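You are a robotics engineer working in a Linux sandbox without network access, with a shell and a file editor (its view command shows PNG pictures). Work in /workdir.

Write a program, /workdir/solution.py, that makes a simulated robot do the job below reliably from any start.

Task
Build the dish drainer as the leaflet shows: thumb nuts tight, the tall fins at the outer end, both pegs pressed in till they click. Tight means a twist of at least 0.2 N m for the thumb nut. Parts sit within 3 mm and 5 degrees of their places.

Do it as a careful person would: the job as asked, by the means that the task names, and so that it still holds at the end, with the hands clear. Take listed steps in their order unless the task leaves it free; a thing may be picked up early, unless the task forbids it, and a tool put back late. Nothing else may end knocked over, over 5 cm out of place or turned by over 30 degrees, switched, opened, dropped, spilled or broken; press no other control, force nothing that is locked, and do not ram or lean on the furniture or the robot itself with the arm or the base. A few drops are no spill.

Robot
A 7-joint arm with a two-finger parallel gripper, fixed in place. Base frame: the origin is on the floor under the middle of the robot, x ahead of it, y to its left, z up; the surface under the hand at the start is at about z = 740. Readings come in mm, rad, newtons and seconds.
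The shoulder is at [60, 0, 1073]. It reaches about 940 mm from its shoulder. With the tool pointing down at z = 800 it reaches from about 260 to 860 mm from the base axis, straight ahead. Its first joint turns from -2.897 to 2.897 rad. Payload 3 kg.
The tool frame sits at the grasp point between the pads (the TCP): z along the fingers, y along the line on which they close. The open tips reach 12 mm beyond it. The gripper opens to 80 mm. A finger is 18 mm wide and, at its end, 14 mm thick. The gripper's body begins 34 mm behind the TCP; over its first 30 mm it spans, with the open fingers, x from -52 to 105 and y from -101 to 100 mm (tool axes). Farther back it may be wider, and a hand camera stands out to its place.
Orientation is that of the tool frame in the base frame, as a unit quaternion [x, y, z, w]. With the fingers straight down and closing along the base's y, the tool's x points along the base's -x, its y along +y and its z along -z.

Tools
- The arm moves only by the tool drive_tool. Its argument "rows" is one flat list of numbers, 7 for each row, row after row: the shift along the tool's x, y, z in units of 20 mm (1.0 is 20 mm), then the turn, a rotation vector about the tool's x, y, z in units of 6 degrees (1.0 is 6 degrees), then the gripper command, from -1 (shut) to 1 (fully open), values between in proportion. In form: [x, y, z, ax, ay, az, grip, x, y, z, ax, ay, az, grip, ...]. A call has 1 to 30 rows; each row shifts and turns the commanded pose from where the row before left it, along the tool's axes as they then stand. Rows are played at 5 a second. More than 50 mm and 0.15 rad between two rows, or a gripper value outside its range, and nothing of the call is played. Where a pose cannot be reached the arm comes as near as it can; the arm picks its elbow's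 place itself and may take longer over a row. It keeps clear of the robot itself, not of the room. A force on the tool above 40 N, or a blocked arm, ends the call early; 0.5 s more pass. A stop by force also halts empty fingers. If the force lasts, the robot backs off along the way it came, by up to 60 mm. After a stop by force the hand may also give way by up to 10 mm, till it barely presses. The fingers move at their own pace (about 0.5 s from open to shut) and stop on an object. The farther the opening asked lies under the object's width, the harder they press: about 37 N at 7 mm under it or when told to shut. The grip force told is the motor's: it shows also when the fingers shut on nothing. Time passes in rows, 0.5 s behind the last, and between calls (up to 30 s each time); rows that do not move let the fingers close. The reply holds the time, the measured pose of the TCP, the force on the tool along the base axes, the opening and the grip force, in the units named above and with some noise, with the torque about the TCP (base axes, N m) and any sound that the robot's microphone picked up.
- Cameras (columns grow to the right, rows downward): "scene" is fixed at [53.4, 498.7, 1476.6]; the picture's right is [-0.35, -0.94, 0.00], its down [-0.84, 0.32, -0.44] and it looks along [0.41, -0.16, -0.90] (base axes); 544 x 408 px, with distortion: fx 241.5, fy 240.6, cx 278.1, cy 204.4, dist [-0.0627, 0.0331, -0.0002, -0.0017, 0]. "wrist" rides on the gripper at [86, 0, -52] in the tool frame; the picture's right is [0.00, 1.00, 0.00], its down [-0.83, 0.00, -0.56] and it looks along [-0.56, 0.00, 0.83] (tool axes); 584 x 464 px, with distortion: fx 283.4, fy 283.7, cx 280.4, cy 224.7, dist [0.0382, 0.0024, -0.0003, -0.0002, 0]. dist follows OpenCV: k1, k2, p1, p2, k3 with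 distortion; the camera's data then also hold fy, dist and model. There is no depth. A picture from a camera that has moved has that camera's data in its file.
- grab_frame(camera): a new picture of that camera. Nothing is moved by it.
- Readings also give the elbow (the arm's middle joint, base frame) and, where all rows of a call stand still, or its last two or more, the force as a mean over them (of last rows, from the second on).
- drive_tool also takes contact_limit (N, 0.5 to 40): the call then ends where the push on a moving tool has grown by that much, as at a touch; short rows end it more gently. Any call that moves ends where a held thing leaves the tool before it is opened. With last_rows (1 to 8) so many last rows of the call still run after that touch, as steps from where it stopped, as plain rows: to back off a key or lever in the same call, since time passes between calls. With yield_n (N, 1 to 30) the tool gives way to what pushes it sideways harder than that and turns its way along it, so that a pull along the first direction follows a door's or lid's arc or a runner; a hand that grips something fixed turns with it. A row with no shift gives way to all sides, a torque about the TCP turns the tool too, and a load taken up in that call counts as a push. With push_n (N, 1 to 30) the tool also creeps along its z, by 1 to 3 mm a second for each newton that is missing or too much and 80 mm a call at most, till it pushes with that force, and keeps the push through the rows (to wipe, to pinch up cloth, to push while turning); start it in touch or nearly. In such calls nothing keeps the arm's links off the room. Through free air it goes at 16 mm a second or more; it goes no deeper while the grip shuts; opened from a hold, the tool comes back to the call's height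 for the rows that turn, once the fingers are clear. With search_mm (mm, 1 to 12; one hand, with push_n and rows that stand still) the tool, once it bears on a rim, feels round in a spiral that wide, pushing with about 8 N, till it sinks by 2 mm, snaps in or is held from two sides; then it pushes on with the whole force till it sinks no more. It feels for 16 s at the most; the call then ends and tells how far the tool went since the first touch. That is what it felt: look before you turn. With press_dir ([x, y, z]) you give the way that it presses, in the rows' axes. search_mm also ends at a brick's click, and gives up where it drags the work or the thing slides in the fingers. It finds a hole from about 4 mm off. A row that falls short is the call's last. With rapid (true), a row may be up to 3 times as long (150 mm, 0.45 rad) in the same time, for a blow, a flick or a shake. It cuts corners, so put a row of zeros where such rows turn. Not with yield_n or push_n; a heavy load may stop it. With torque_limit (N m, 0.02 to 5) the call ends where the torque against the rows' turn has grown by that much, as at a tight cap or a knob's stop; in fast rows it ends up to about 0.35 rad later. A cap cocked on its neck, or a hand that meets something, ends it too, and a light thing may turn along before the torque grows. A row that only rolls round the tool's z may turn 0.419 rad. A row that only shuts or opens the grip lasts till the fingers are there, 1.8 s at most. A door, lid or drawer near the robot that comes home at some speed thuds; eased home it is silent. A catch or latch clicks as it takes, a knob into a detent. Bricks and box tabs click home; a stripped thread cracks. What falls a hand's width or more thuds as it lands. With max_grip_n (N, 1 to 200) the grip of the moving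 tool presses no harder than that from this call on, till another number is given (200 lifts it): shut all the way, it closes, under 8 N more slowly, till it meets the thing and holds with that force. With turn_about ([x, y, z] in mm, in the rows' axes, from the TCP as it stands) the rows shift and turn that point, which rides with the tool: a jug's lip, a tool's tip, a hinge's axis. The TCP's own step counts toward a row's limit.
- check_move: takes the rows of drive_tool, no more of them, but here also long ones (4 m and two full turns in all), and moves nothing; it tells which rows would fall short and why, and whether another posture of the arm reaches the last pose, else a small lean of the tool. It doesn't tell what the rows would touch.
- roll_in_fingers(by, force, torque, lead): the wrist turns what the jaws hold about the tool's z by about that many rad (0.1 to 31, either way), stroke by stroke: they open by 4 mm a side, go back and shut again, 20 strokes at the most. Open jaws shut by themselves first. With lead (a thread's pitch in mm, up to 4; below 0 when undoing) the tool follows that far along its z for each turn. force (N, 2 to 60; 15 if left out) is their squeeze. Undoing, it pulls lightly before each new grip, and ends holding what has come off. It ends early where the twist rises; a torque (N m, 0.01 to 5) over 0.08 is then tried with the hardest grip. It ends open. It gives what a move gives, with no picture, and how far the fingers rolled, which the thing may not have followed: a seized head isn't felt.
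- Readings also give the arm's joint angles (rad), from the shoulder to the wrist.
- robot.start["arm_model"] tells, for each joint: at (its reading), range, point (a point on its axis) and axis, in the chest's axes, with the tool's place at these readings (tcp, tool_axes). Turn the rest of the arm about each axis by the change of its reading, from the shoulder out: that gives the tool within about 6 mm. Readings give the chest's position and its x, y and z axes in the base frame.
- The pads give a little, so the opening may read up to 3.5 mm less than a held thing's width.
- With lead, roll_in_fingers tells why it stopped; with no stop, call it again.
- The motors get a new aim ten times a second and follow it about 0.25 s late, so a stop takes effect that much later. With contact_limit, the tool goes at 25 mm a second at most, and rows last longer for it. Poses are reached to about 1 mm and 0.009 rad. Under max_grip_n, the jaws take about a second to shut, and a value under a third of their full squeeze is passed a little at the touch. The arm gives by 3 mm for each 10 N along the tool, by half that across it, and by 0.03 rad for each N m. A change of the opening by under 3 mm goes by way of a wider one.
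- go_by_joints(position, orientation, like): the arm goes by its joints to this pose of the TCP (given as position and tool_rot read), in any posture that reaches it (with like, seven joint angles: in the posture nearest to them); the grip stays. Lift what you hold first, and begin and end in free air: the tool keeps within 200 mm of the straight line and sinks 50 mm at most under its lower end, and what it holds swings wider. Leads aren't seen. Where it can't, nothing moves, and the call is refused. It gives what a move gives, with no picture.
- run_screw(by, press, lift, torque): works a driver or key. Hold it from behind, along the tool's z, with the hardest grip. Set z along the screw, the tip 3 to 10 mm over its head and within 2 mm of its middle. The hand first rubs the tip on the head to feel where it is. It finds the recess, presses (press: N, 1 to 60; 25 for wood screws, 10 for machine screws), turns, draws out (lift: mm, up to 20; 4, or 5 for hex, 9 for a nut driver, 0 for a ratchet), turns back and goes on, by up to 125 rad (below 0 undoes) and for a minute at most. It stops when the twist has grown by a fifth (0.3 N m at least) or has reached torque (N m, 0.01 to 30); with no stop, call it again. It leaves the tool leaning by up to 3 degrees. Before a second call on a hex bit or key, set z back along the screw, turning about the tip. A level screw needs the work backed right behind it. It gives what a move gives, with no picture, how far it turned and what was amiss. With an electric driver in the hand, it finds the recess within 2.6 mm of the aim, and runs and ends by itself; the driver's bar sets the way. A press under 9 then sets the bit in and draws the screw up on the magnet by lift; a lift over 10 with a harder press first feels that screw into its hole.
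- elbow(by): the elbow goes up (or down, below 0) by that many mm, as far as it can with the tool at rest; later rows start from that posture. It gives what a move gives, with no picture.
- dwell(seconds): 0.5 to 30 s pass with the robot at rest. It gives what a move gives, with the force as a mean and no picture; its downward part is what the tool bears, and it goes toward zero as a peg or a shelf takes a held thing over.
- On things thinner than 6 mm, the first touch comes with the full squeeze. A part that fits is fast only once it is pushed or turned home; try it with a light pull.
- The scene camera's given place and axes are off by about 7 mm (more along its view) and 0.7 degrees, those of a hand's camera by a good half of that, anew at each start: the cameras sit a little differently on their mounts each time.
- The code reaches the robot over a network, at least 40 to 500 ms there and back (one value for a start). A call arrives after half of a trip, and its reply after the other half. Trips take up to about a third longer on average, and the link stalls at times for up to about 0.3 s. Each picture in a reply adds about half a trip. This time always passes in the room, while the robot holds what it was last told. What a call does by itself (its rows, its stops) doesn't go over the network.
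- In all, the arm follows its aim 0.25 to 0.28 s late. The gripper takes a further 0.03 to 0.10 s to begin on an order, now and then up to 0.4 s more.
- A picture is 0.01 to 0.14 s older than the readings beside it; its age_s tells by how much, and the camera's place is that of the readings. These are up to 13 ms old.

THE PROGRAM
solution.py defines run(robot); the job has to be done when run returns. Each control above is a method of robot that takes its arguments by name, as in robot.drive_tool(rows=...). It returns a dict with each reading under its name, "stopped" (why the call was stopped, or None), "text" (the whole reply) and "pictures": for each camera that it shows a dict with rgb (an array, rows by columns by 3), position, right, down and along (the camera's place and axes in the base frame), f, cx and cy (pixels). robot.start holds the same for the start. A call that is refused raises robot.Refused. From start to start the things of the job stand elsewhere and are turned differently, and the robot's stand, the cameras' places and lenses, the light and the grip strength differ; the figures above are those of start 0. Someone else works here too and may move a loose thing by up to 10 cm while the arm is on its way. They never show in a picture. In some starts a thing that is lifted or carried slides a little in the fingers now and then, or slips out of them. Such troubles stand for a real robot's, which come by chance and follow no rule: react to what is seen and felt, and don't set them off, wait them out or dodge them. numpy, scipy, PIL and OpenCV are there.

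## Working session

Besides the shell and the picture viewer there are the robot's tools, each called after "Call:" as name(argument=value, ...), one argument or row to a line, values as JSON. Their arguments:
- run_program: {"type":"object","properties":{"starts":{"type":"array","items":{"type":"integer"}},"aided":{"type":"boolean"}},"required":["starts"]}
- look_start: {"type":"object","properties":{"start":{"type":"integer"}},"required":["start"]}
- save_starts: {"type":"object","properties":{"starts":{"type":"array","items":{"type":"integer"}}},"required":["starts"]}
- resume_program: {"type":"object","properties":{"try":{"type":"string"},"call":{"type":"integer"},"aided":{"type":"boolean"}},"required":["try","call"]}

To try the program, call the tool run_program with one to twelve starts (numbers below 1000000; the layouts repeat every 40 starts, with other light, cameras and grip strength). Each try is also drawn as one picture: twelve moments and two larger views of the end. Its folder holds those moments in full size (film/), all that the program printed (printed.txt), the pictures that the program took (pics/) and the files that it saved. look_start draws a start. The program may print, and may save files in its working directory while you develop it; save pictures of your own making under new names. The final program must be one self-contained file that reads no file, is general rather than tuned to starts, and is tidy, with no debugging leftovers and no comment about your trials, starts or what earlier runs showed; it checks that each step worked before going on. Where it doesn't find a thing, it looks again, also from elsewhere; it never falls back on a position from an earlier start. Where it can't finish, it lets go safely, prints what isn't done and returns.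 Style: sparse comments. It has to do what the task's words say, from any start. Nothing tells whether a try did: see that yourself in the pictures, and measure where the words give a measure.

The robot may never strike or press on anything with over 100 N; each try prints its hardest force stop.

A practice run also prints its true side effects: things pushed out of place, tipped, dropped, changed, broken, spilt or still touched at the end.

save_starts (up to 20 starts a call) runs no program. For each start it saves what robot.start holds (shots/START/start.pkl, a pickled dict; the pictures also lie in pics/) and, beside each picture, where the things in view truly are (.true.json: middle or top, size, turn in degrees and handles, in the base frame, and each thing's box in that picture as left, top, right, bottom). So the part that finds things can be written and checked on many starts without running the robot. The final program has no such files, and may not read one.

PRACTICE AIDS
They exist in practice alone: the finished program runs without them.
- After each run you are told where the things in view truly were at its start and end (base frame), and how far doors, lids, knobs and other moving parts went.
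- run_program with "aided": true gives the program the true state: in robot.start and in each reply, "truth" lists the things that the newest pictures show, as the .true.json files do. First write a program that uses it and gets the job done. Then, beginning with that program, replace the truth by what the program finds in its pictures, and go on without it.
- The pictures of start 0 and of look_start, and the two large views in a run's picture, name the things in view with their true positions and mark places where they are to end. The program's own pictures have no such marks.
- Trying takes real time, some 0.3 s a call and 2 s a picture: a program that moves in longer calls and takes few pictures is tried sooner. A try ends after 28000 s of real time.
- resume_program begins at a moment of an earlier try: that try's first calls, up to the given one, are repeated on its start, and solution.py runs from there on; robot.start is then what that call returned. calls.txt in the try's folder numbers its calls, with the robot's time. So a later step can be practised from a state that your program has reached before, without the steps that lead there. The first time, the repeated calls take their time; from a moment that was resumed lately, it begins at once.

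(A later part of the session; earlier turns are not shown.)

```bash
cd /workdir; cat src/e_find.py src/e_later.py
```

```text
LIKE = 0.4


def loaded_rack():
    """The shape by which the rack is first spotted from above."""
    shape = Shape('wood')
    shape.block(-110, 110, -68, 68, 0, 8)
    for x, side, height in itertools.product(RACK_SLOTS, (-5, 5), FIN_HEIGHTS.values()):
        shape.line((x + side, -25, height + 7), (x + side, 25, height + 7))
    return shape


def plan_of(shape, rest):
    """Layers of level edges with their normals, and points inside and just outside the outline."""
    eye = carry(inv(rest), 5000 * UP)
    points, tangents = shape.edges(eye)
    seen = ~shape.hides(points + 1.5 * eye / norm(eye), eye, 0.6)
    points, tangents = carry(rest, points), tangents @ rest[:3, :3].T
    seen &= abs(tangents[:, 2]) < 0.25
    layers, total = [], seen.sum()
    while seen.any():
        layer = seen & (points[:, 2] > points[seen, 2].max() - 5)
        if layer.sum() > 0.2 * total:
            layers.append((points[layer, 2].mean(), points[layer, :2], tangents[layer, 1::-1] * (-1, 1)))
        seen &= ~layer
    flat = carry(rest, shape.skin)[:, :2]
    hull = cv2.convexHull(flat.astype(np.float32))
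    spans = [spaced(low - 9, high + 9, 2.5) for low, high in zip(flat.min(0), flat.max(0))]
    grid = np.array(list(itertools.product(*spans)))
    depth = np.array([cv2.pointPolygonTest(hull, tuple(point), True) for point in grid])
    return layers, grid[(depth > 1) & (depth < 25)], grid[(depth < -3) & (depth > -9)]


def level_map(scene, views, grid, height, colour, blur):
    """Edges and colour on a level plane, averaged over the views."""
    points = np.dstack([grid, np.full(grid.shape[:2], height)])
    total, weight = np.zeros((*grid.shape[:2], 3), np.float32), np.full(grid.shape[:2], 0.4)
    for view in views:
        local = carry(inv(view.tool @ scene.mount), points).astype(np.float32)
        pixels = view.pixels(local).astype(np.float32)
        rgb = cv2.remap(view.rgb, pixels, None, cv2.INTER_LINEAR, borderMode=cv2.BORDER_REPLICATE)
        free = cv2.remap(view.free(scene.mount), pixels, None, cv2.INTER_NEAREST)
        free *= (local[..., 2] > 20) * np.minimum(1, 450 / norm(local, axis=2)) ** 2
        total += np.dstack([edge_field(rgb, blur, 6.0), scene.shade(rgb, colour)]) * free[..., None]
        weight += free
    return (total / weight[..., None]).astype(np.float32)


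def likely_places(scene, views, kind, centre, reach):
    """Poses within reach of the centre at which such a part may lie, the likeliest first."""
    shape, rest = loaded_rack() if kind == 'rack' else SHAPES[kind], resting(kind)
    layers, inside, outside = plan_of(shape, rest)
    radius = norm(outside, axis=1).max()
    cell = max(2.5, radius / 45)
    half, size = int(radius / cell) + 2, int(reach / cell)
    steps = cell * np.arange(-size - half, size + half + 1)
    grid = np.dstack(np.meshgrid(centre[0] + steps, centre[1] + steps))
    maps = [level_map(scene, views, grid, scene.table + z, shape.colour, 0.8) for z, _, _ in layers]
    count = sum(len(points) for _, points, _ in layers)
    best, turns = np.full((2 * size + 1,) * 2, -9.0), np.zeros((2 * size + 1,) * 2)
    even = np.allclose(inside.mean(0), 0, atol=2) and kind not in ('slab', 'stand')
    for yaw in [0] if kind in ROUND else np.arange(0, 180 if even else 360, min(10, 100 * cell / radius)):
        turn = frame(yaw=yaw)[:2, :2].T

        def cells(points):
            return tuple(np.round(points @ turn / cell + half).astype(int).T[::-1])

        merit = 0
        for (_, points, normals), image in zip(layers, maps):
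            kernel = np.zeros((2 * half + 1, 2 * half + 1, 3), np.float32)
            np.add.at(kernel[..., :2], cells(points), 2 * doubled(normals @ turn) / count)
            if image is maps[-1] and shape.colour != 'grey':
                np.add.at(kernel[..., 2], cells(inside), 1 / len(inside))
                np.add.at(kernel[..., 2], cells(outside), -0.8 / len(outside))
            merit = merit + cv2.matchTemplate(image, kernel, cv2.TM_CCORR)
        turns[merit > best] = yaw
        best = np.maximum(best, merit)
    while best.max() > 0.12:
        row, column = map(int, np.unravel_index(best.argmax(), best.shape))
        yield frame(*grid[row + half, column + half], scene.table, turns[row, column]) @ rest, best.max()
        cv2.circle(best, (column, row), int(14 / cell) + 1, -9.0, -1)


def spot(scene, views, kind, centre, reach):
    """Adds missing parts of a kind that lie within reach of the centre to the scene."""
    def keep(likeness, part, enough):
        if scene.lacks(kind) and likeness > enough and not scene.overlaps(part):
            scene.parts.append(part)
            note('  found', kind, part.middle, '%.2f' % likeness)  #dbg
            return True
        return False

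    doubtful = []
    for pose, _ in itertools.islice(likely_places(scene, views, kind, centre, reach), 40):
        part = Part(kind, pose)
        if not scene.overlaps(part):
            likeness = scene.settle(part, views)
            if not keep(likeness, part, 0.7):
                doubtful.append((likeness, part))
        if not scene.lacks(kind) or len(doubtful) == 5:
            break
    for likeness, part in sorted(doubtful, key=lambda pair: -pair[0]):
        keep(likeness, part, LIKE)


def spot_slab(scene, views):
    """Finds the slab roughly; it is checked in one picture, as the camera is not calibrated yet."""
    best, most = None, LIKE
    places = likely_places(scene, views, 'slab', (350, 200), 700)
    for (pose, _), yaw in itertools.product(itertools.islice(places, 2), (0, 180)):
        slab = Part('slab', pose @ frame(yaw=yaw))
        view = scene.best_views(slab, views, 1)
        scene.search(slab, view, slab.pose, (12, 12, 9, 0, 0, 2), 7)
        scene.fit(slab, view, slab.pose, (10, 10, 10, 0.7, 0.7, 3), (5, 4, 3, 2))
        likeness = scene.likeness(slab, view)
        if likeness > most:
            best, most = Part('slab', frame(*slab.pose[:2, 3], pose[2, 3], heading(slab.pose[:3, 0]))), likeness
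    return best


def calibrate(scene, slab, views):
    """Measures the slab together with how the camera really sits on its mount."""
    start, trials = slab.pose, []
    for depth in (0, -7, 7):
        slab.pose, scene.mount = start, CAMERA_MOUNT @ frame(z=depth)
        for reaches, height in (((12, 10, 8, 6, 4), 0.1), ((6, 4, 3, 2, 2), 5)):
            scene.fit(slab, views, slab.pose, (10, 10, height, 0.01, 0.01, 5), reaches, calibrate=True)
        trials.append((scene.likeness(slab, views), slab.pose, scene.mount))
    likeness, slab.pose, scene.mount = max(trials, key=lambda trial: trial[0])
    scene.table = slab.pose[2, 3] - SLAB_THICKNESS
    return likeness


def spot_leaflet(scene, views, slab):
    """Finds the leaflet, which leans back somewhere beyond the slab."""
    out = slab.pose[:3, 1] * np.sign(slab.pose[:2, 1] @ slab.pose[:2, 3])
    base = frame(*slab.middle[:2], scene.table, heading(out))
    poses = np.array([base @ frame(x, y, 0, yaw) for x, y, yaw in itertools.product(
        range(84, 270, 8), range(-240, 241, 12), range(-24, 25, 3))])
    merit = np.zeros(len(poses))
    for margin in (-7, 7):
        edge = 211 + margin
        points = carry(LEAFLET, [(0, y, -margin) for y in spaced(-200, 200, 50)]
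                       + [(0, y, z) for y in (-edge, edge) for z in spaced(10, 200, 40)])
        points = points @ poses[:, :3, :3].transpose(0, 2, 1) + poses[:, None, :3, 3]
        for view in views:
            local = carry(inv(view.tool @ scene.mount), points)
            free = view.free(scene.mount) * (scene.shade(view.rgb, 'pale') - 0.5)
            merit -= margin * (sample(free, view.pixels(local)) * (local[..., 2] > 20)).sum(1)
    leaflet = Part('leaflet', poses[merit.argmax()])
    scene.settle(leaflet, views, 10)
    return leaflet


def spot_fins(scene, views, centre, reach):
    """Finds the rack, and tells the fins in its slots by their height."""
    for pose, _ in itertools.islice(likely_places(scene, views, 'rack', centre, reach), 4):
        rack = Part('rack', pose)
        if scene.overlaps(rack):
            continue
        close = scene.best_views(rack, views, 6)
        fins = [Part('short fin', pose @ frame(x, 0, 8)) for x in RACK_SLOTS]
        scene.parts += [rack] + fins
        for span in (8, 2):
            seen = []
            for fin, x in zip(fins, RACK_SLOTS):
                trials = []
                for kind in FIN_HEIGHTS:
                    fin.kind, fin.shape, fin.pose = kind, SHAPES[kind], rack.pose @ frame(x, 0, 8)
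                    trials.append((scene.settle(fin, close, span, span / 4), kind, fin.pose))
                likeness, fin.kind, fin.pose = max(trials, key=lambda trial: trial[0])
                fin.shape = SHAPES[fin.kind]
                if likeness > 0.55:
                    seen.append((fin, untwist(inv(rack.pose) @ fin.pose @ frame(-x, 0, -8))))
            if seen:
                rack.pose = rack.pose @ twist(np.median([offset for _, offset in seen], axis=0))
        del scene.parts[-7:]
        note('  rack', rack.middle, [fin.kind[0] for fin, _ in seen])  #dbg
        if seen or scene.settle(rack, close) > 0.7:
            scene.parts += [rack] + [fin for fin, _ in seen]
            return


def fill_stand(scene, views, stand, ways_round):
    """Finds the missing parts that are in the stand, which also tell which way round it is."""
    known, start, trials = scene.parts, stand.pose, []
    for yaw in ways_round:
        scene.parts, stand.pose, merit = list(known), start @ frame(yaw=yaw), 0.0
        for kind, x, z in STAND_SLOTS:
            part = Part(kind, stand.pose @ frame(x, 0, z))
            if scene.lacks(kind) and all(norm((other.pose - part.pose)[:3, 3]) > 8 for other in scene.of(kind)):
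                likeness = scene.refine(part, scene.best_views(part, views))
                note('  slot', kind, part.middle, part.pose[2, :3] * 10, '%.2f' % likeness)  #dbg
                if likeness > 0.5:
                    scene.parts.append(part)
                    merit += likeness
        trials.append((merit + scene.likeness(stand, scene.best_views(stand, views)), stand.pose, scene.parts))
    _, stand.pose, scene.parts = max(trials, key=lambda trial: trial[0])


def is_gone(scene, part, views):
    """Whether the pictures show the part's place well, and the part is not there."""
    views = scene.best_views(part, views, 2)
    if max(scene.in_sight(part.skin[::3], view, part).mean() for view in views) < 0.15:
        return False
    pose = part.pose
    if scene.likeness(part, views) > 0.45:
        return False
    likeness = scene.refine(part, views)
    if likeness < 0.6:
        part.pose = pose
    return likeness < 0.4


def take_stock(scene, views, centre, reach):
    """Looks for the parts that are missing from the scene."""
    if scene.lacks('rack'):
        spot_fins(scene, views, centre, reach)
    ways_round = (0, 180) if scene.lacks('stand') else (0,)
    if scene.lacks('stand'):
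        spot(scene, views, 'stand', centre, reach)
    for stand in scene.of('stand'):
        fill_stand(scene, views, stand, ways_round)
    for kind in ('holder', 'rail', 'nut'):
        if scene.lacks(kind):
            spot(scene, views, kind, centre, reach)




class Clues:
    """The edges and the colours in some pictures that the known parts do not account for."""

    def __init__(self, scene, views, colours):
        self.views, self.cameras, self.maps = views, [], []
        for view in views:
            camera, free = inv(view.tool @ scene.mount), view.free(scene.mount)
            edges, fresh = free.copy(), {colour: np.ones_like(free) for colour in colours}
            for part in scene.parts:
                for pixel in scene.outline(part, view)[1]:
                    cv2.circle(edges, tuple(map(round, pixel)), 3, 0, -1)
                skin = carry(camera, part.skin)
                hull = view.pixels(skin[view.covers(skin)]).astype(np.int32)
                for colour in colours:
                    if len(hull) and (part.shape.colour == colour or part.kind == 'leaflet'):
                        cv2.fillConvexPoly(fresh[colour], cv2.convexHull(hull), 0.7)
            shades = [(scene.shade(view.rgb, colour) * fresh[colour] - 0.5) * free for colour in colours]
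            self.maps.append(np.dstack([view.field * edges[..., None], *shades]).astype(np.float32))
            self.cameras.append(camera.astype(np.float32))

    def match(self, poses, marks, blur):
        """How well the marks of a part fit in each of the poses."""
        points, tangents, layers = np.float32(marks[:, :3].T), np.float32(marks[:, 3:6].T), marks[:, 6]
        painted, merit = np.flatnonzero(layers), np.zeros(len(poses))
        for view, camera, image in zip(self.views, self.cameras, self.maps):
            image = cv2.GaussianBlur(image, (0, 0), blur)
            image[..., :2] *= np.hypot(blur, 1.8) / 2
            for first in range(0, len(poses), 2000):
                local = camera @ np.float32(poses[first:first + 2000])
                at, way = local[:, :3, :3] @ points + local[:, :3, 3:], local[:, :3, :3] @ tangents
                found = sample(image, view.pixels(at.transpose(0, 2, 1)))
                dx, dy = (way[:, i] - at[:, i] * way[:, 2] / np.maximum(at[:, 2], 1) for i in (0, 1))
                edge = found[..., 0] * (dy * dy - dx * dx) - found[..., 1] * 2 * dx * dy
                edge = np.minimum(edge / (dx * dx + dy * dy + 0.1), 0.8)[:, layers == 0]
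                colour = found[:, painted, layers[painted].astype(int)]
                merit[first:first + 2000] += edge.mean(1) + 0.5 * colour.mean(1)
        return merit / len(self.views)


def marks_of(shape, rest, colours, random):
    """Points that show from above, each with the direction of its edge or the layer of its colour."""
    eye = carry(inv(rest), 5000 * UP)
    groups = [(*shape.edges(eye), 0, 44)]
    for layer, colour in enumerate(colours, 2):
        points = shape.skin[shape.paint == colour]
        groups.append((points, 0 * points, layer, 14))
    marks = []
    for points, tangents, layer, count in groups:
        seen = ~shape.hides(points + 1.5 * unit(eye), eye, -0.3) & (abs(tangents @ rest[2, :3]) < 0.9)
        marks.append(random.permutation(np.c_[points, tangents, np.full(len(points), layer)][seen])[:count])
    return np.vstack(marks)


def twists(sixes):
    poses = np.tile(np.eye(4), (len(sixes), 1, 1))
    poses[:, :3, :3] = Rotation.from_rotvec(sixes[:, 3:], degrees=True).as_matrix()
    poses[:, :3, 3] = sixes[:, :3]
    return poses


def scatter(scene, shape, rest, centre, reach, random):
    """Random poses around the centre in which a part lies on the table or on other things."""
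    count = int(np.clip(3 * reach ** 2, 12000, 120000))
    lean = random.normal(0, 18, (count, 2)) * (random.random((count, 1)) < 0.6)
    place = centre[:2] + random.uniform(-reach, reach, (count, 2))
    poses = (twists(np.c_[place, np.zeros((count, 3)), random.uniform(0, 360, count)])
             @ twists(np.c_[np.zeros((count, 3)), lean, np.zeros(count)]) @ rest)
    ground = np.full((400, 400), scene.table)

    def cells(points):
        return tuple(np.moveaxis(((points[..., :2] - centre[:2]) / 5 + 200).astype(int).clip(0, 399), -1, 0))

    for part in scene.parts:
        np.maximum.at(ground, cells(part.skin), part.skin[:, 2])
    points = random.permutation(shape.skin)[:40] @ poses[:, :3, :3].transpose(0, 2, 1) + poses[:, None, :3, 3]
    lifts = np.sort(ground[cells(points)] - points[..., 2], axis=1)
    poses[:, 2, 3] += lifts[np.arange(count), random.choice([-1, -1, -3, -10], count)].clip(
        scene.table - points[..., 2].min(1))
    return poses


def unlike(poses, merit, shape, count):
    """The best poses, at most one of each bunch of similar ones."""
    order = np.argsort(-merit)[:50 * count]
    middles = poses[order, :3, :3] @ shape.middle + poses[order, :3, 3]
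    keys = np.c_[middles[:, :2] / 16, 1.4 * poses[order, :3, 2]].round()
    return poses[order[np.sort(np.unique(keys, axis=0, return_index=True)[1])[:count]]]


def climb(clues, poses, shape, marks, random):
    """Improves each pose by ever smaller random changes; returns the poses and their merits."""
    middle = frame(*shape.middle)
    levers = [norm(np.cross(marks[:, :3] - middle[:3, 3], axis), axis=1).mean() for axis in np.eye(3)]
    scale = np.r_[1, 1, 1, np.minimum(np.degrees(1 / np.array(levers)), 3)]
    for size in np.geomspace(5, 0.7, 16):
        changes = random.normal(0, size, (len(poses), 28, 6)) * (random.random((len(poses), 28, 6)) < 0.5)
        changes[:, 0] = 0
        moves = middle @ twists(changes.reshape(-1, 6) * scale) @ inv(middle)
        trials = np.repeat(poses, 28, axis=0) @ moves
        merit = clues.match(trials, marks, size).reshape(-1, 28)
        poses = trials[28 * np.arange(len(poses)) + merit.argmax(1)]
    return poses, merit.max(1)


def straighten(scene, part):
    """Levels a part that all but lies flat, and turns a round one so that its y axis is level."""
    axis = part.pose[:3, 2]
    if part.kind in ROUND:
        level = unit(cross(UP, axis + 1e-6))
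        part.pose = rigid(np.c_[cross(level, axis), level, axis], part.pose[:3, 3])
    up = part.pose[2, :3] * (abs(part.pose[2, :3]) == abs(part.pose[2, :3]).max())
    up = part.pose[:3, :3] @ unit(up)
    pivot = frame(*part.middle)
    pose = pivot @ twist(np.r_[0, 0, 0, unit(cross(up, UP)) * angle(up, UP)]) @ inv(pivot) @ part.pose
    skin = carry(pose, part.shape.skin)
    if norm(skin - part.skin, axis=1).max() < 1.8:
        height = skin[:, 2].min() - scene.table
        part.pose = shifted(pose, -height * (height < 2.5) * UP)


def spot_fallen(scene, views, kind, centre, reach):
    """The best match for a part that may lie anyhow, and how well it is seen."""
    shape, random = SHAPES[kind], np.random.default_rng(len(views) + reach)
    colours = sorted(set(shape.paint) - {'any'})
    clues = Clues(scene, views, colours)
    best, most = (None, 0.0), 0.0
    for pitch, roll in RESTS[kind]:
        if min(pitch, roll) < 0:
            continue
        rest = resting(kind, pitch, roll)
        marks = marks_of(shape, rest, colours, random)
        poses = scatter(scene, shape, rest, centre, reach, random)
        poses = unlike(poses, clues.match(poses, marks, 5.0), shape, 100)
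        for pose in unlike(*climb(clues, poses, shape, marks, random), shape, 5):
            part = Part(kind, pose)
            scene.fit(part, views, frame(*part.middle), (4, 4, 4, 6, 6, 6), (5, 4, 3, 2, 2))
            if part.skin[:, 2].min() < scene.table - 4 or scene.overlaps(part):
                continue
            if kind == 'holder' and scene.is_reversed(part, views):
                part.pose = part.pose @ frame(z=82, roll=180)
            likeness = scene.likeness(part, views)
            merit = likeness * (0.3 + clues.match(part.pose[None], marks, 1.5)[0])
            note('   guess', kind, pitch, roll, part.middle.round(), part.pose[2, :3].round(2) * 10, '%.2f %.2f' % (likeness, merit)) if 'V' in globals() else 0  #dbg
            if merit > most:
                best, most = (part, likeness), merit
    if best[0]:
        straighten(scene, best[0])
        note('  fallen', kind, best[0].middle.round(), 'up', best[0].pose[2, :3].round(2) * 10, '%.2f %.2f' % (best[1], most))  #dbg
    return best
```

```bash
cd /workdir; cat src/f_arm.py src/g_plan.py
```

```text
# The least and the most of the arm's stretch, the wrist's bend and the last joint's turn.
ARM_LIMITS = np.array([(215.0, -30.0, -113.0), (716.0, 173.0, 200.0)])
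ARM_MARGINS = np.array([(10.0, 5.0, 13.0), (5.0, 8.0, 25.0)])


def to_polar(tool):
    """Azimuth, radius, height, turn of the wrist, and the tool's lean on two axes."""
    out = tool[:3, 3] - SHOULDER
    axes = (frame(yaw=-heading(out)) @ tool @ HAND_DOWN)[:3, :3]
    lean = np.cross(UP, axes[:, 2])
    lean *= angle(UP, axes[:, 2]) / max(norm(lean), 1e-9)
    turn = heading(Rotation.from_rotvec(-lean, degrees=True).apply(axes[:, 0]))
    return np.array([heading(out), norm(out[:2]), tool[2, 3], (turn + 135) % 360 - 135, *lean[:2]])


def from_polar(azimuth, radius, height, turn, side=0.0, inward=0.0):
    return (frame(*SHOULDER[:2], yaw=azimuth) @ twist([radius, 0, height, side, inward, 0])
            @ frame(yaw=turn) @ HAND_DOWN)


def posture(tool, margin=1.0):
    """The elbow, the two wrist joints and the last joint's turn for this pose; None if out of reach."""
    fingers = tool[:3, 2]
    hub = tool[:3, 3] - 207 * fingers - SHOULDER
    left = unit(cross(UP, hub))
    out = unit(cross(fingers, left))
    for _ in range(3):
        wrist = hub - 88 * out
        span, left = np.clip(norm(wrist), 200, 718), unit(cross(UP, wrist))
        along = (326.6 ** 2 - 392.8 ** 2 + span ** 2) / (2 * span)
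        elbow = unit(wrist) * along + cross(unit(wrist), left) * np.sqrt(326.6 ** 2 - along ** 2)
        forearm = unit(wrist - elbow + 0.215 * cross(left, wrist - elbow))
        hinge = cross(forearm, fingers)
        hinge = hinge * (1 if hinge @ left > -0.25 * norm(hinge) else -1) + 0.1 * left
        out = unit(cross(fingers, hinge))
    bend = np.degrees(np.arctan2(forearm @ out, forearm @ fingers))
    turn = np.degrees(np.arctan2(-tool[:3, 0] @ cross(out, fingers), -tool[:3, 0] @ out))
    state = np.array([norm(wrist), bend, (turn + 135) % 360 - 135])
    if (state < ARM_LIMITS[0] + margin * ARM_MARGINS[0]).any() or (state > ARM_LIMITS[1] - margin * ARM_MARGINS[1]).any():
        return None
    return SHOULDER + elbow, SHOULDER + wrist, SHOULDER + hub, state[2]


def unwound(tool):
    """The polar form of a pose, with the turn counted the way the last joint goes."""
    polar, joints = to_polar(tool), posture(tool, -1.0)
    if joints:
        polar[3] += 360 * round((joints[3] - polar[3]) / 360)
    return polar


class Arm:
    """Moves the tool through poses given in the frame in which the pictures are measured."""

    def __init__(self, robot):
        self.robot, self.heard = robot, ''
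        self.read(robot.start)
        self.see(robot.start)
        self.aim, self.doubt, self.opening = self.pose, 1.0, self.width

    def read(self, reply):
        self.reading = rigid(Rotation.from_quat(reply['tool_rot']).as_matrix(), reply['position'])
        self.force, self.torque = np.array(reply['force']), np.array(reply['torque'])
        self.width, self.stopped = reply['grip_width'], reply.get('stopped')
        self.heard += str(reply.get('heard') or '')

    def see(self, reply):
        view = View(reply['pictures']['wrist'], self.width)
        self.bias = view.tool[:3, 3] - self.reading[:3, 3]
        return view

    def look(self):
        return self.see(self.robot.grab_frame(camera='wrist'))

    @property
    def pose(self):
        return shifted(self.reading, self.bias)

    def play(self, rows, **options):
        grip = float(np.clip(self.opening / 40 - 1, -1, 1))
        for first in range(0, len(rows), 30):
            flat = [float(value) for row in rows[first:first + 30] for value in (*row, grip)]
            self.read(self.robot.drive_tool(rows=flat, **options))
            if self.stopped and "row's line" in self.stopped:
                self.aim = shifted(self.aim, UP * (self.pose[2, 3] - self.aim[2, 3]))
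                return False
            if self.stopped or 'push_n' in options:
                self.aim = self.pose
                return not self.stopped
        # Each stop scatters a little, so the commanded pose is estimated from several of them.
        steps = 20 * norm(np.array(rows)[:, :3], axis=1)
        self.doubt += (0.003 * steps.sum()) ** 2 + 0.02
        if steps.any() and norm(self.force) < 2.5:
            gain = self.doubt / (self.doubt + 0.36 + (0.035 * steps.max()) ** 2)
            error = np.clip(untwist(inv(self.aim) @ self.pose), -4, 4)
            self.aim = self.aim @ twist(error * np.repeat([gain, 0.15], 3))
            self.doubt *= 1 - gain
        return True

    def go(self, *poses, step=45.0, turn=8.0, still=0, **options):
        """Goes through the poses in straight lines; False if the move was stopped."""
        rows = []
        for pose in poses:
            way = untwist(inv(self.aim) @ pose)
            count = int(max(1, np.ceil(norm(way[:3]) / step), np.ceil(norm(way[3:]) / turn)))
            for i in range(count):
                shift = Rotation.from_rotvec(-way[3:] * i / count, degrees=True).apply(way[:3])
                rows.append(np.r_[shift / 20, way[3:] / 6] / count)
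            self.aim = pose
        return self.play(rows + [np.zeros(6)] * still, **options)

    def rise(self, by, **options):
        return self.go(shifted(self.aim, by * UP), **options)

    def roll(self, by, step, sink=0.0, **options):
        count = int(np.ceil(abs(by) / step)) or 1
        self.aim = self.aim @ frame(z=sink, yaw=by)
        row = np.array([0, 0, sink / 20, 0, 0, by / 6]) / count
        return self.play([row] * count, **options)

    def jaws(self, opening, squeeze=200):
        self.opening = opening
        self.play([np.zeros(6)], max_grip_n=squeeze)


def looking_at(point, bearing, slant, distance):
    """The pose of the tool from which the camera sees the point, clear of the fingers."""
    tool = frame(yaw=bearing, pitch=34 - slant) @ HAND_DOWN
    camera = tool @ CAMERA_MOUNT
    return shifted(tool, point - distance * (camera[:3, 2] - 0.15 * camera[:3, 1]) - camera[:3, 3])




HEADROOM = 140.0


def gap(points, boxes):
    """The least distance between the points and the boxes; negative if a point is inside."""
    low, high = boxes.min((0, 1)) - 30, boxes.max((0, 1)) + 30
    for axis in (2, 0, 1):
        points = points[(points[:, axis] > low[axis]) & (points[:, axis] < high[axis])]
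    out = abs(points[:, None] - boxes.mean(1)) - (boxes[:, 1] - boxes[:, 0]) / 2
    return (norm(np.maximum(out, 0), axis=2) + np.minimum(out.max(2), 0)).min(initial=30.0)


def lowest(pose, boxes):
    return pose[2, 3] + (boxes * pose[2, :3]).min(1).sum(1).min()


def finger_boxes(opening):
    return np.array([[(-9, side * opening / 2, -36), (9, side * (opening / 2 + 14), 12)] for side in (1, -1)])


def finger_gap(points, opening):
    sideways = abs(points[:, 1]) + FLARE * np.clip(points[:, 2] + 6, -25, 0)
    return gap(np.c_[points[:, 0], sideways, points[:, 2]], finger_boxes(opening)[:1])


def standoff(scene, tool):
    """The pose from which the tool comes in along its own axis."""
    return tool @ frame(z=-np.clip(scene.table + HEADROOM - tool[2, 3], 64, 125))


class Room:
    """The free space around the known parts, leaving out the one that is handled."""

    def __init__(self, scene, without=None):
        self.scene, self.table, self.without = scene, scene.table, without
        self.cloud = np.vstack([np.zeros((0, 3))]
                               + [part.skin for part in scene.parts if part is not without])
        self.cloud = self.cloud[self.cloud[:, 2] > scene.table + 2]
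        self.tall = cKDTree(self.cloud[self.cloud[:, 2] > scene.table + 60])
        self.cells = {}

    def around(self, tool):
        middle = tool[:3, 3] - 90 * tool[:3, 2]
        cell = tuple(np.round(middle / 40))
        if cell not in self.cells:
            self.cells[cell] = self.cloud[norm(self.cloud - 40 * np.array(cell), axis=1) < 230]
        return self.cells[cell]

    def gaps(self, tool, opening, load=None, margin=1.0):
        """The room left to the fingers and the load, and to the rest of the hand and the arm."""
        near = lowest(tool, finger_boxes(opening)) - self.table + 2
        far = lowest(tool, BODY_BOXES) - self.table
        joints = posture(tool, margin) if min(near, far) > 0 else None
        if joints is None:
            return -99.0, -99.0
        points = carry(inv(tool), self.around(tool))
        near = min(near, finger_gap(points, opening))
        if load is not None:
            pose, box = tool @ load[0], np.array([[load[1].low, load[1].high]])
            near = min(near, gap(carry(inv(pose), self.cloud), box), lowest(pose, box) - self.table)
        elbow, wrist, hub, _ = joints
        links = np.array([hub, wrist, 0.8 * wrist + 0.2 * elbow, 0.6 * wrist + 0.4 * elbow])
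        arm = min(self.tall.query(links, distance_upper_bound=110)[0].min(), links[:, 2].min() - self.table)
        return near, min(far, gap(points, BODY_BOXES), arm - 70)

    def crowding(self, tool, opening):
        """A cost for the lack of room on the way in to this pose, and for an awkward wrist."""
        cost = 0.0
        for pose in (tool, standoff(self.scene, tool), tool @ frame(z=-40), tool @ frame(z=-16)):
            fingers, body = self.gaps(pose, opening)
            if fingers < 0.3 or body < 3:
                return np.inf
            cost = max(cost, 6 * ramp(fingers, 5, 0) ** 2 + 6 * ramp(body, 22, 0) ** 2)
        return cost + abs(to_polar(tool)[3] - 20) / 400 + angle(tool[:3, 2], -UP) / 25

    def route(self, start, goal, opening, load=None):
        """Poses that swing round the robot, as low as the things on the way allow."""
        a, b = unwound(start), unwound(goal)
        level = max(a[2], b[2], self.table + (HEADROOM + 12 if load is None else 0))
        stride, swing = (42, 7.5) if load is None else (26, 6)
        best, most = None, -np.inf
        for extra, radius in sorted(itertools.product(range(0, 351, 25), (900, 680, 560, 440)),
                                    key=lambda way: way[0] - way[1] / 4):
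            stops = [a, a.copy(), b.copy(), b]
            for stop in stops[1:3]:
                stop[1:3] = min(stop[1], radius), level + extra
            poses = []
            for p, q in zip(stops, stops[1:]):
                length = norm((q - p)[:3] * (np.radians(max(p[1], q[1])), 1, 1))
                turn = norm((q - p)[3:] + (q - p)[0] * np.eye(3)[0])
                count = int(np.ceil(max(length / stride, turn / swing)))
                poses += [from_polar(*(p + (q - p) * (i + 1) / count)) for i in range(count)]
            spare = np.inf
            for pose in poses:
                near = min(norm(pose[:3, 3] - end[:3, 3]) for end in (start, goal))
                spare = min(spare, min(self.gaps(pose, opening, load, 0.0)) - min(20, 2 + near / 4))
                if spare <= most:
                    break
            if spare >= 0:
                return poses or [goal]
            if spare > most:
                best, most = poses, spare
        return best if most > -15 else None

    def sweep(self, tool):
        """A range through which the upright hand may turn here, as wide as there is room for."""
        turns = np.arange(-90.0, 171.0, 5.0)
        room = np.array([self.gaps(from_polar(*to_polar(tool)[:3], turn), 34)[1] for turn in turns])
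        for margin, enough in ((18, 120), (14, 90), (10, 55), (7, 35), (4, 15)):
            ends = np.flatnonzero(np.diff(np.r_[False, room > margin, False])).reshape(-1, 2)
            low, high = max(turns[ends - (0, 1)], key=np.ptp, default=(0, 0))
            if high - low >= enough:
                spare = max(0, high - low - 180) / 2
                return low + spare, high - spare
        raise Failed('there is no room to turn a nut')


class Grip:
    """A way to hold a part. The tool may come in askew: the closing fingers then turn the part."""

    def __init__(self, pose, approach, width, opening, cost):
        self.pose, self.approach = pose, approach
        self.width, self.opening, self.cost = width, opening, cost


def pinches(kind):
    """Each spot to grip by: the part's rest, the place, heading and width, and the ways to come in.

    A way is the play of the fingers, and the angles by which they lean and are turned.
    """
    def leaning(play, slant):
        return [(play, slant, 0), (play, -slant, 0)]

    square, flat = [(14, 0, 0), (6, 0, 0)], resting(kind, 90)
    plate = leaning(8, 6) + leaning(22, 18) + leaning(30, 33)
    if kind == 'rail':
        return [(resting(kind, 0, roll), (x, 0, 0), 0, 22 if roll == 90 else 20, square + leaning(16, 20))
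                for roll in (0, 90, 180) for x in (0, 27, -27, 54, -54, 84, -84)]
    if kind == 'nut':
        return [(resting(kind, pitch), (x, 0, 0), 0, 24.5, square) for pitch in (0, 90, 180) for x in (0, 5, -5)]
    if kind in FIN_HEIGHTS:
        height = FIN_HEIGHTS[kind]
        edge = [(frame(), (0, y, height - 3 * (height > 80) - y * y / 270), 90, 10,
                 [(8, 0, 0), (3.5, 0, 0)] + plate + leaning(40, 45)) for y in (0, 25, -25, 48, -48)]
        foot = [(flat, (0.5 - height / 2, 0, 0), 0, 68.4, [(7.6, 0, 0)] + leaning(9, 12))]
        return edge + foot + [(flat, (0, 0, 0), 90, height, [(14, 0, 0)] + leaning(17, 25))] * (height < 70)
    if kind == 'holder':
        wall = [(16, 0, 0), (24, 0, 26), (24, 0, -26)] + leaning(24, 15)
        return ([(resting(kind, pitch), (x, 0, z), 0, 58, [(18, 0, 0), (8, 0, 0)])
                 for pitch, z in ((0, 70), (90, 88), (180, 70)) for x in (0, 25, -25)]
                + [(frame(), (48.5, y, 74), 90, 3, wall) for y in (0, 8, -8)]
                + [(resting(kind, 0, 90), (x, -37, 28), 90, 3, wall[:1]) for x in (48.5, -48.5)])
    if kind == 'divider':
        return [(frame(), (0, 0, 94), 90, 5, square + plate)] + [
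            (flat, (x, 0, 0), 0, 50, square + leaning(18, 20)) for x in (43, 0)]
    return [(frame(), (0, 0, 112), 0, 16.8, square + leaning(20, 20)),
            (flat, (50, 0, 0), 0, 16.8, square)] + [(flat, (x, 0, 0), 0, 15, square) for x in (30, 0, -30)]


@functools.lru_cache(None)
def grips(kind):
    skin, found = SHAPES[kind].skin, []
    for (rest, (x, y, z), yaw, width, ways), back, pitch in itertools.product(
            pinches(kind), (0, 180), (0, 12, -12, 24, -24, 36, -36, 48, -48)):
        ground = 3.0 if np.ptp(skin @ rest[2, :3]) > 12 else 1.2
        tips = 12 * np.cos(np.radians(pitch)) + 9 * np.sin(np.radians(abs(pitch)))
        spot, tool = inv(rest) @ frame(x, y, max(z, ground + tips), yaw + back), frame(pitch=pitch) @ HAND_DOWN
        if gap(carry(inv(spot @ tool), skin), BODY_BOXES) < 4:
            continue
        for rank, (play, slant, turn) in enumerate(ways):
            approach = spot @ frame(yaw=turn) @ tool @ frame(roll=slant)
            cost = abs(pitch) / 9 + np.hypot(x, y) / 20 + abs(slant + turn) / 4 + 1.5 * (rank > 0)
            if finger_gap(carry(inv(approach), skin), width + play) > 0.3:
                found.append(Grip(spot @ tool, approach, width, width + play, cost))
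    return found


class Stop:
    """A pose, on another part or in the room, in which a held part may be let go."""

    def __init__(self, base, pose, engage=0.0, cost=0.0, rest=None, lean=0.0):
        self.base, self.pose, self.engage, self.cost, self.lean = base, pose, engage, cost, lean
        self.rest = pose if rest is None else rest
        self.final = base is not None and base.kind == 'slab'

    def place(self, pose):
        return pose if self.base is None else self.base.pose @ pose


def seat_stops(slab, kind, seat):
    """Ways to reach a seat, by the lean of the part and the height at which sliding in ends."""
    ways = {'nut': [(0, 5.7)], 'peg': [(0, 5.4)], 'divider': [(0, 0), (0, 10)],
            'short fin': [(0, 0), (3, 0.5), (5, 1.5), (7, 3), (9, 4), (11, 4)]}.get(kind, [(0, 0)])
    return [Stop(slab, seat @ frame(z=16 + height, pitch=lean) @ frame(z=-16) @ twin,
                 ENGAGE[kind] - height, rank, seat, lean)
            for rank, (lean, height) in enumerate(ways) for twin in twins(kind)]


def rim_stops(holder, kind):
    """A fin that is held by its foot can be stood up across the holder's rim."""
    return [Stop(holder, frame(x, 0, 82) @ twin) for x in (-34, 34) for twin in twins(kind)]


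def free_patches(room):
    """A few roomy points on the table, within easy reach."""
    grid = np.array([from_polar(azimuth, radius, 0, 0)[:2, 3]
                     for azimuth in range(-60, 121, 2) for radius in range(320, 700, 15)])
    inside = np.array([cv2.pointPolygonTest(room.scene.border, tuple(point), True) for point in grid])
    space, headroom = (cKDTree(cloud[:, :2]).query(grid)[0] for cloud in (room.cloud, room.tall.data))
    merit = np.minimum(space, 60) + 0.3 * np.minimum(headroom, 220) + np.minimum(inside, 50)
    merit[(inside < 10) | (space < 25)] = 0
    for _ in range(5):
        if merit.max() > 0:
            best = grid[merit.argmax()]
            merit[norm(grid - best, axis=1) < 100] = 0
            yield best


def relay_stops(room, kind):
    """Where a part can be set down to be taken with another grip."""
    scene, stops = room.scene, []
    for stand, (fitting, x, z) in itertools.product(scene.of('stand'), STAND_SLOTS):
        if kind == fitting:
            stops += [Stop(stand, frame(x, 0, z) @ twin, 12 if kind == 'peg' else 18) for twin in twins(kind)]
    for holder in scene.loose('holder'):
        if kind in FIN_HEIGHTS and holder.pose[2, 2] > 0.999:
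            stops += rim_stops(holder, kind)
    for patch, (pitch, roll) in itertools.product(free_patches(room), RESTS[kind]):
        if kind in ('peg', 'divider') and not pitch:
            continue
        # A nut is too low to be turned a full quarter in one grip, and is left to tip the rest.
        for yaw, short in itertools.product(range(0, 360, 30), (0, 17, -17) if kind == 'nut' else (0,)):
            place = frame(*patch, scene.table, yaw)
            stops.append(Stop(None, place @ resting(kind, pitch + short, roll), 0, abs(short) / 4,
                              place @ resting(kind, pitch, roll) if short else None))
    free, others = [], {}
    for stop in stops:
        if stop.base not in others:
            others[stop.base] = cKDTree(np.vstack(
                [part.skin for part in scene.parts if part not in (stop.base, room.without)]))
        skin = carry(stop.place(stop.pose), SHAPES[kind].skin[::5])
        if others[stop.base].query(skin, distance_upper_bound=9)[0].min() > 9:
            free.append(stop)
    return free


class Planner:
    """Chooses the grips, and the relays between them, that bring a part to one of its last stops."""

    def __init__(self, scene, part, last_stops):
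        self.room, self.kind, self.known = Room(scene, part), part.kind, {}
        self.last_stops = sorted(last_stops, key=lambda stop: stop.cost)
        self.grips = sorted(grips(part.kind), key=lambda grip: grip.cost)

    def remember(self, key, compute):
            self.known[key] = compute()

    def crowding(self, tool, opening):
        if tool[2, 2] > 0.01 or abs(tool[2, 1]) > 0.6:
            return np.inf
        key = (*np.round(tool[:3].ravel(), 2) + 0.0, opening)
        return self.remember(key, lambda: self.room.crowding(tool, opening))

    def can_grip(self, pose):
        return any(self.crowding(pose @ twin @ grip.approach, grip.opening) < np.inf
                   for grip in self.grips for twin in twins(self.kind))

    def best_grip(self, pose, relays):
        """The least cost of going on from a pose with so many relays, the grip, and the pose to grip."""
        best, poses = (np.inf, None, None), [pose @ twin for twin in twins(self.kind)]
        for grip in self.grips:
            if grip.cost + 14 * relays >= best[0]:
                break
            if self.known.get((grip, relays)) == np.inf:
                continue
            for twin in poses:
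                cost = grip.cost + self.crowding(twin @ grip.approach, grip.opening)
                if cost + 14 * relays < best[0]:
                    cost += self.remember((grip, relays), lambda: self.best_stop(grip.pose, grip, relays)[0])
                    best = min(best, (cost, grip, twin), key=lambda way: way[0])
        return best

    def onward(self, relays):
        """The relay stops from which the part can go on, the least costly first."""
        stops = self.remember('stops', lambda: relay_stops(self.room, self.kind))
        costs = [stop.cost + self.remember((stop.place(stop.rest).tobytes(), relays), lambda: self.best_grip(
            stop.place(stop.rest), relays)[0]) for stop in stops]
        return sorted((way for way in zip(costs, stops) if way[0] < np.inf), key=lambda way: way[0])

    def best_stop(self, hold, grip, relays):
        """The least cost of going on with the part in the hand, and where to take it."""
        if relays:
            ways = self.remember(relays, lambda: self.onward(relays - 1))
        else:
            ways = [(stop.cost, stop) for stop in self.last_stops]
        best = np.inf, None
        for cost, stop in ways:
            if cost + 3 * relays >= best[0]:
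                break
            cost += self.crowding(stop.place(stop.pose) @ hold, release(self.kind, grip, stop))
            best = min(best, (cost, stop), key=lambda way: way[0])
        return best


def release(kind, grip, stop):
    """How far the fingers open at a stop."""
    return min(grip.opening, grip.width + (3.5 if kind in FIN_HEIGHTS and stop.final else 9))


def plan_drag(scene, part):
    """Where the shut fingers can press on a part, and the shift that takes it to the most room."""
    room, skin = Room(scene, part), part.skin
    solid, plan = cKDTree(room.cloud), cKDTree(room.cloud[:, :2])
    shifts = []
    for bearing in range(0, 360, 15):
        contacts = np.sum(solid.query(skin[::4])[0] < 3)
        for length in range(10, 121, 10):
            shift = frame(yaw=bearing)[:3, 0] * length
            if np.sum(solid.query(skin[::4] + shift)[0] < 3) > contacts + 0.02 * len(skin[::4]):
                break
            middle = part.middle + shift
            space = min(plan.query((skin[::4] + shift)[:, :2])[0].min(), 30)
            outside = min(0, cv2.pointPolygonTest(scene.border, tuple(middle[:2]), True))
            far = max(0, abs(norm((middle - SHOULDER)[:2]) - 520) - 160)
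            shifts.append((space + (outside - far) / 3 - length / 20, shift))
    spots = part.middle[:2] + np.vstack([(0, 0), ring(0, 0, 14, 6), ring(0, 0, 30, 10)])
    for _, shift in sorted(shifts, key=lambda way: -way[0]):
        for spot, turn in itertools.product(spots, (20, 65, -25, 110, -70, 155)):
            distances = norm(skin[:, :2] - spot, axis=1)
            if distances.min() < 4:
                tool = from_polar(*to_polar(frame(*spot))[:2], skin[distances < 13, 2].max() + 12, turn)
                path = [shifted(tool, share * shift) for share in (0, 0.25, 0.5, 0.75, 1)]
                if all(room.crowding(pose, 0) < np.inf for pose in path):
                    return tool, shift
    raise Failed(f'no way was found to pick up the {part.kind}')
```

```bash
cd /workdir; sed -n 1,330p src/h_job.py
```

```text
STEPS = ([('rail', frame(RAIL_MIDDLE, y)) for y in RAIL_SIDES]
         + [('nut', frame(x, y, RAIL_HEIGHT)) for x, y in STUDS]
         + [('tall fin', frame(RAIL_MIDDLE + x, 0, 1.5)) for x in NOTCHES[:3]]
         + [('short fin', frame(RAIL_MIDDLE + x, 0, 1.5)) for x in NOTCHES[3:]]
         + [('holder', frame(*FRAME)), ('divider', frame(*FRAME, 3.3))]
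         + [('peg', frame(x, y, -12)) for x, y in SOCKETS])
THREAD_PITCH = 1.0
SNUG, FIRM, TIGHT = 0.1, 0.36, 0.24
TAPS = np.array([frame(yaw=137.5 * i)[:3, 0] * 0.6 * np.sqrt(i) for i in range(1, 13)])


class Scout:
    """Travelling and looking: keeps the scene up to date."""

    def __init__(self, robot):
        self.arm, self.scene = Arm(robot), Scene()
        self.slab = self.held = self.grip = self.in_hand = None
        self.last_seen, self.misses, self.holder_moved = {}, 0, False

    def travel(self, goal):
        arm, load = self.arm, self.held and (self.in_hand, self.held.shape)
        for _ in range(3):
            poses = Room(self.scene, self.held).route(arm.aim, goal, max(arm.opening, arm.width), load)
            if poses:
                break
            note('  WARN no route', to_polar(arm.aim).round(), to_polar(goal).round())  #dbg
            self.back_off()
        else:
            raise Setback('there is no free way')
        arrived = arm.go(*poses, step=49, turn=8.5, still=1)
        self.check_hold()
        if not arrived or norm((arm.pose - goal)[:3, 3]) > 12:
            note('  travel', arm.stopped, (arm.pose - goal)[:3, 3])  #dbg
            self.back_off()
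            raise Setback('the arm was stopped on its way')

    def back_off(self):
        arm = self.arm
        arm.aim = arm.pose
        if arm.aim[2, 3] < self.scene.table + 300:
            arm.rise(30, step=15, contact_limit=15)

    def check_hold(self):
        arm = self.arm
        if self.held and (arm.width < 0.3 * self.grip.width or 'left the tool' in (arm.stopped or '')):
            part, self.held = self.held, None
            note('  LOST', arm.pose[:3, 3], arm.stopped, arm.heard)  #dbg
            part.pose = arm.pose @ self.in_hand
            self.forget(part)
            arm.aim = arm.pose
            arm.rise(max(20, self.scene.table + HEADROOM + 12 - arm.pose[2, 3]), step=20)
            raise Setback(f'the {part.kind} slipped out of the fingers')

    def forget(self, part):
        self.scene.parts.remove(part)
        self.last_seen[part.kind] = np.r_[part.middle[:2], self.scene.table + 20]

    def look(self):
        view = self.arm.look()
        if self.held:
            self.held.pose = view.carried[self.held] = view.tool @ self.in_hand
        return view

    def look_from(self, poses, count=9):
        views, room = [], Room(self.scene, self.held)
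        if not self.held:
            self.arm.opening = 80
        for pose in poses:
            if len(views) < count and min(room.gaps(pose, 80)) > 20:
                with contextlib.suppress(Setback):
                    self.travel(pose)
                    views.append(self.look())
        return views

    def look_over(self, point, distance=310):
        ways = ((-55, 30), (0, 12), (55, 30), (0, 48), (25, 52), (-25, 52), (110, 30))
        return self.look_from([looking_at(point, heading(point - SHOULDER) + turn, slant, distance + further)
                               for further in (0, 70) for turn, slant in ways], 3)

    def survey(self):
        scene, views, start = self.scene, [], to_polar(self.arm.aim)
        self.arm.go(from_polar(*start[:3], np.clip(start[3], -80, 150)))
        bearings = sorted(range(-45, 100, 28), reverse=bool(start[0] > 25))
        for radius, lean in ((440, 10), (520, -5), (380, 0)):
            views += self.look_from([from_polar(b, radius, 1090, 0, 0, lean) for b in bearings])
            if views:
                scene.balance(views)
                self.slab = spot_slab(scene, views)
            if self.slab:
                break
            bearings.reverse()
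        else:
            raise Failed('the slab was not found')
        scene.parts = [self.slab]
        leaflet = spot_leaflet(scene, views, self.slab)
        scene.parts.append(leaflet)
        top = self.slab.pose[:3, 3]
        for ways in (((-70, 29, 280), (0, 6, 270), (0, 52, 270), (70, 29, 280)),
                     ((100, 25, 320), (35, 45, 300), (-35, 15, 300), (-100, 25, 320))):
            views += self.look_from([looking_at(top, heading(top - SHOULDER) + turn, *way)
                                     for turn, *way in ways])
            if calibrate(scene, self.slab, views) > 0.75:
                break
        else:
            raise Failed('the slab could not be measured')
        scene.settle(leaflet, views)
        note('mount', untwist(inv(CAMERA_MOUNT) @ scene.mount), 'table', scene.table, len(views))  #dbg
        take_stock(scene, views, top, 620)
        self.find_all()
        scene.border = cv2.convexHull(np.float32(np.vstack([part.skin[:, :2] for part in scene.parts])))

    def forget_what_is_gone(self, views):
        """Drops the loose things that are no longer in their places; tells if there were any."""
        scene = self.scene
        gone = [part for part in scene.parts if part.kind in ENGAGE and part.seat is None
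                and part is not self.held and is_gone(scene, part, views)]
        for tray in scene.of('rack') + scene.of('stand'):
            load = [part for part in scene.parts if part.kind in ENGAGE and part.seat is None
                    and (abs(carry(inv(tray.pose), part.middle)) < tray.shape.high)[:2].all()]
            if set(load) & set(gone):
                gone = list(dict.fromkeys(gone + load + [tray]))
        for part in gone:
            note('  GONE', part.kind, part.middle)  #dbg
            self.forget(part)
        return bool(gone)

    def find_fallen(self, kind, views, place, enough):
        """Searches the pictures for a part that may lie anyhow, and makes sure from close by."""
        scene = self.scene
        guess, likeness = spot_fallen(scene, views, kind, place, 190)
        if likeness < LIKE:
            return False
        scene.parts.append(guess)
        close = self.look_over(guess.middle, 190 + 0.3 * norm(guess.shape.high - guess.shape.low))
        scene.parts.remove(guess)
        part, likeness = spot_fallen(scene, close or views, kind, guess.middle, 40)
        if likeness > enough:
            part.stray = True
            scene.parts.append(part)
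        return likeness > enough

    def find(self, kind):
        """Looks from ever more places for a missing thing, first where it was last seen."""
        scene, middle = self.scene, to_polar(self.slab.pose)[0]
        places = [from_polar(middle + turn, radius, scene.table, 0)[:3, 3] for radius, turn in
                  ((700, 25), (700, 0), (720, -25), (680, -45), (400, -40), (350, 0), (400, 40), (650, 50))]
        last = self.last_seen.get(kind)
        if last is not None:
            places = [last] + sorted(places, key=lambda place: norm(place - last))
        for enough, place in itertools.product((0.7, 0.55), places):
            views, count = self.look_over(place), len(scene.of(kind))
            if not views:
                continue
            fallen = last is not None and kind in ENGAGE
            found = fallen and self.find_fallen(kind, views, place, enough)
            changed = self.forget_what_is_gone(views)
            if changed or not fallen:
                take_stock(scene, views, place, 280)
            if found or changed or len(scene.of(kind)) > count:
                return
        raise Failed(f'a {kind} was not found')

    def find_all(self):
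        for _ in range(25):
            missing = list(filter(self.scene.lacks, STOCK))
            if not missing:
                return
            self.find(missing[0])
        raise Failed('the parts could not be told apart')

    def measure(self, base, view):
        """Corrects the pose of the slab, or of another part on which something is set down."""
        scene, before = self.scene, base.pose
        scene.fit(base, [view], before, np.array([0.4, 0.4, 0.02, 0.01, 0.01, 0.15]) * (1 if base is self.slab else 5))
        share, count = scene.support(base, [view])
        note('  ' + base.kind, untwist(inv(before) @ base.pose).round(1)[[0, 1, 5]], '%.2f %d' % (share, count))  #dbg
        if base is self.slab:
            if share < 0.6 and count > 30:
                self.relocate_slab()
            self.follow_slab()
        elif share < 0.25 and count > 30:
            self.forget(base)
            raise Setback(f'the {base.kind} has been moved')

    def follow_slab(self):
        for part in self.scene.parts:
            if part.seat is not None:
                part.pose = self.slab.pose @ part.seat

    def relocate_slab(self):
        scene, slab = self.scene, self.slab
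        views = self.look_over(slab.middle + 30 * UP, 380)
        others, scene.parts = scene.parts, []
        rough = spot_slab(scene, views)
        scene.parts = others
        trials = []
        for pose in [slab.pose] + ([rough.pose] if rough else []):
            for span, turn in ((12, 4), (2, 1)):
                slab.pose = pose
                self.follow_slab()
                likeness, pose = scene.settle(slab, views, span, turn), slab.pose
            trials.append((likeness, pose))
        likeness, slab.pose = max(trials, key=lambda trial: trial[0])
        self.follow_slab()
        note('  WARN slab relocated', slab.middle, '%.2f' % likeness)  #dbg
        if likeness < 0.55:
            raise Failed('the slab was lost')
        raise Setback('the slab has moved')


class Hand(Scout):
    """Picking parts up and setting them down."""

    def aim_at(self, part, grip):
        """Measures the part afresh, and returns the pose of the tool for the grip."""
        view = self.look()
        before = part.pose  #dbg
        if self.forget_what_is_gone([view]):
            self.arm.go(standoff(self.scene, part.pose @ grip.approach), step=15)
            raise Setback('something has been moved')
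        self.scene.refine(part, [view])
        note('  seen %.2f' % self.scene.likeness(part, [view]), untwist(inv(before) @ part.pose).round(1))  #dbg
        return part.pose @ grip.approach

    def pick(self, part, grip):
        arm, tool = self.arm, part.pose @ grip.approach
        note('pick', part.kind, part.middle, 'w', grip.width, 'at', grip.pose[:3, 3].round(), 'tool', to_polar(tool)[3:].round(), 'cost %.0f' % grip.cost)  #dbg
        arm.opening = max(grip.opening, 56)
        try:
            self.travel(standoff(self.scene, tool))
        except Setback:
            grip.cost += 6
            raise
        tool = self.aim_at(part, grip)
        arm.opening = grip.opening
        if arm.go(tool @ frame(z=-36), step=5, still=1, contact_limit=8):
            tool = self.aim_at(part, grip)
            arm.go(tool @ frame(z=-32), tool, step=4, contact_limit=6)
        arrived = norm((arm.pose - tool)[:3, 3]) < 3
        if arrived:
            arm.jaws(0)
        note('  width', arm.width, arm.force, untwist(inv(tool) @ arm.pose).round(1), arm.stopped)  #dbg
        # A part that leans on something may stand askew in the fingers until it is lifted.
        most = grip.opening - 2 if part.stray else grip.width + 1.9
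        if arrived and max(1, grip.width - 2.9) < arm.width < most:
            offset = untwist(inv(arm.pose) @ tool) * (1, 0, 1, 0, 1, 0)
            self.held, self.grip, self.in_hand = part, grip, twist(offset) @ inv(grip.pose)
            free = arm.rise(28, step=7, **({'contact_limit': 14} if part.stray else {}))
            self.check_hold()
            free = free and arm.rise(30, step=15)
            self.check_hold()
            note('  lifted', free, arm.width, arm.force) if part.stray else 0  #dbg
            if free and abs(arm.width - grip.width + 0.5) < 2.4:
                return
            arm.go(tool, step=4, contact_limit=8)
        self.let_go(grip.opening)
        self.forget(part)
        self.misses += 1
        grip.cost += 3
        raise Setback(f'the {part.kind} could not be picked up')

    def drag(self, part):
        """Presses the shut fingers on a part that cannot be gripped, and draws it into the open."""
        arm, (tool, shift) = self.arm, plan_drag(self.scene, part)
        note('drag', part.kind, part.middle.round(), 'at', tool[:3, 3].round(), 'by', shift.round())  #dbg
        arm.opening = 56
        self.travel(standoff(self.scene, tool))
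        arm.jaws(0, 10)
        arm.go(tool @ frame(z=-20), step=12)
        arm.go(tool @ frame(z=8), step=2, contact_limit=3)
        note('  touch', (arm.pose - tool)[:3, 3], arm.force)  #dbg
        arm.go(shifted(arm.aim, shift), step=4.2, push_n=5)
        note('  dragged', (arm.pose - tool)[:3, 3], arm.force, arm.stopped)  #dbg
        arm.rise(70, step=10)
        part.pose, self.misses = shifted(part.pose, shift), 0
        self.forget(part)

    def let_go(self, opening, stop=None):
        arm = self.arm
        arm.jaws(opening)
        self.held = None
        if stop and stop.lean:
            # A fin that went in leaning can stick so; the finger tips brush it upright.
            pivot = rigid(stop.base.pose[:3, :3], arm.aim[:3, 3] + 30 * UP)
            arm.go(pivot @ frame(pitch=0.75 * stop.lean) @ inv(pivot) @ arm.aim, turn=1.5, contact_limit=8)
        arm.go(arm.aim @ frame(z=-24), step=6)
        arm.go(arm.aim @ frame(z=-40), step=20, still=2)

    def measure_held(self, view):
        """Corrects the part's pose in the fingers, where it may have slid."""
        part, scene = self.held, self.scene
        trials = []
        for spans, spread, penalty in ((np.zeros(6), (0.4, 0.15, 0.4, 0.2, 0.6, 0.2), 0),
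                                       ((10, 0, 12, 0, 14, 0), (2, 0.15, 2, 0.2, 3, 0.2), 0.1)):
            part.pose = view.tool @ self.in_hand
            scene.search(part, [view], view.tool, spans, 21)
            scene.fit(part, [view], view.tool, spread, (4, 3, 2, 2))
            trials.append((scene.support(part, [view])[0] - penalty, part.pose))
            note('  in hand %.2f' % (trials[-1][0] + penalty), untwist(inv(view.tool) @ part.pose @ inv(self.in_hand)).round(1))  #dbg
        _, part.pose = max(trials, key=lambda trial: trial[0])
        self.in_hand = inv(view.tool) @ part.pose

    def tool_for(self, stop, height=0.0):
        return shifted(stop.place(stop.pose) @ inv(self.in_hand), height * UP)

    def height_over(self, stop):
        return self.arm.pose[2, 3] - self.tool_for(stop)[2, 3]

    def is_down(self, stop):
        self.check_hold()
        note('  down', (self.arm.pose - self.tool_for(stop))[:3, 3].round(1), self.arm.force, (self.arm.stopped or '')[8:40])  #dbg
        return self.height_over(stop) < (2.0 if self.held.kind == 'nut' and stop.final else 3.5)

    def lower(self, stop):
        self.arm.rise(-self.height_over(stop) - 2.5, step=2 if stop.engage > 8 else 1.2, contact_limit=5)
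        return self.is_down(stop)

    def is_on_rim(self, stop):
        return self.height_over(stop) > stop.engage - 4

    def tap_around(self, stop, offsets):
        """Tries places around the aim; dragging a long part over the rim would turn it in the fingers."""
        error = self.height_over(stop) - stop.engage
        if self.held.kind == 'peg' and abs(error) > 1.8:
            # The picture fixes the tip but for its distance, which the touch now tells.
            ray = self.arm.pose[:3, :3] @ (self.in_hand - self.scene.mount)[:3, 3]
            self.in_hand = shifted(self.in_hand, -error / ray[2] * ray @ self.arm.pose[:3, :3])
            note('  WARN tip', error)  #dbg
```

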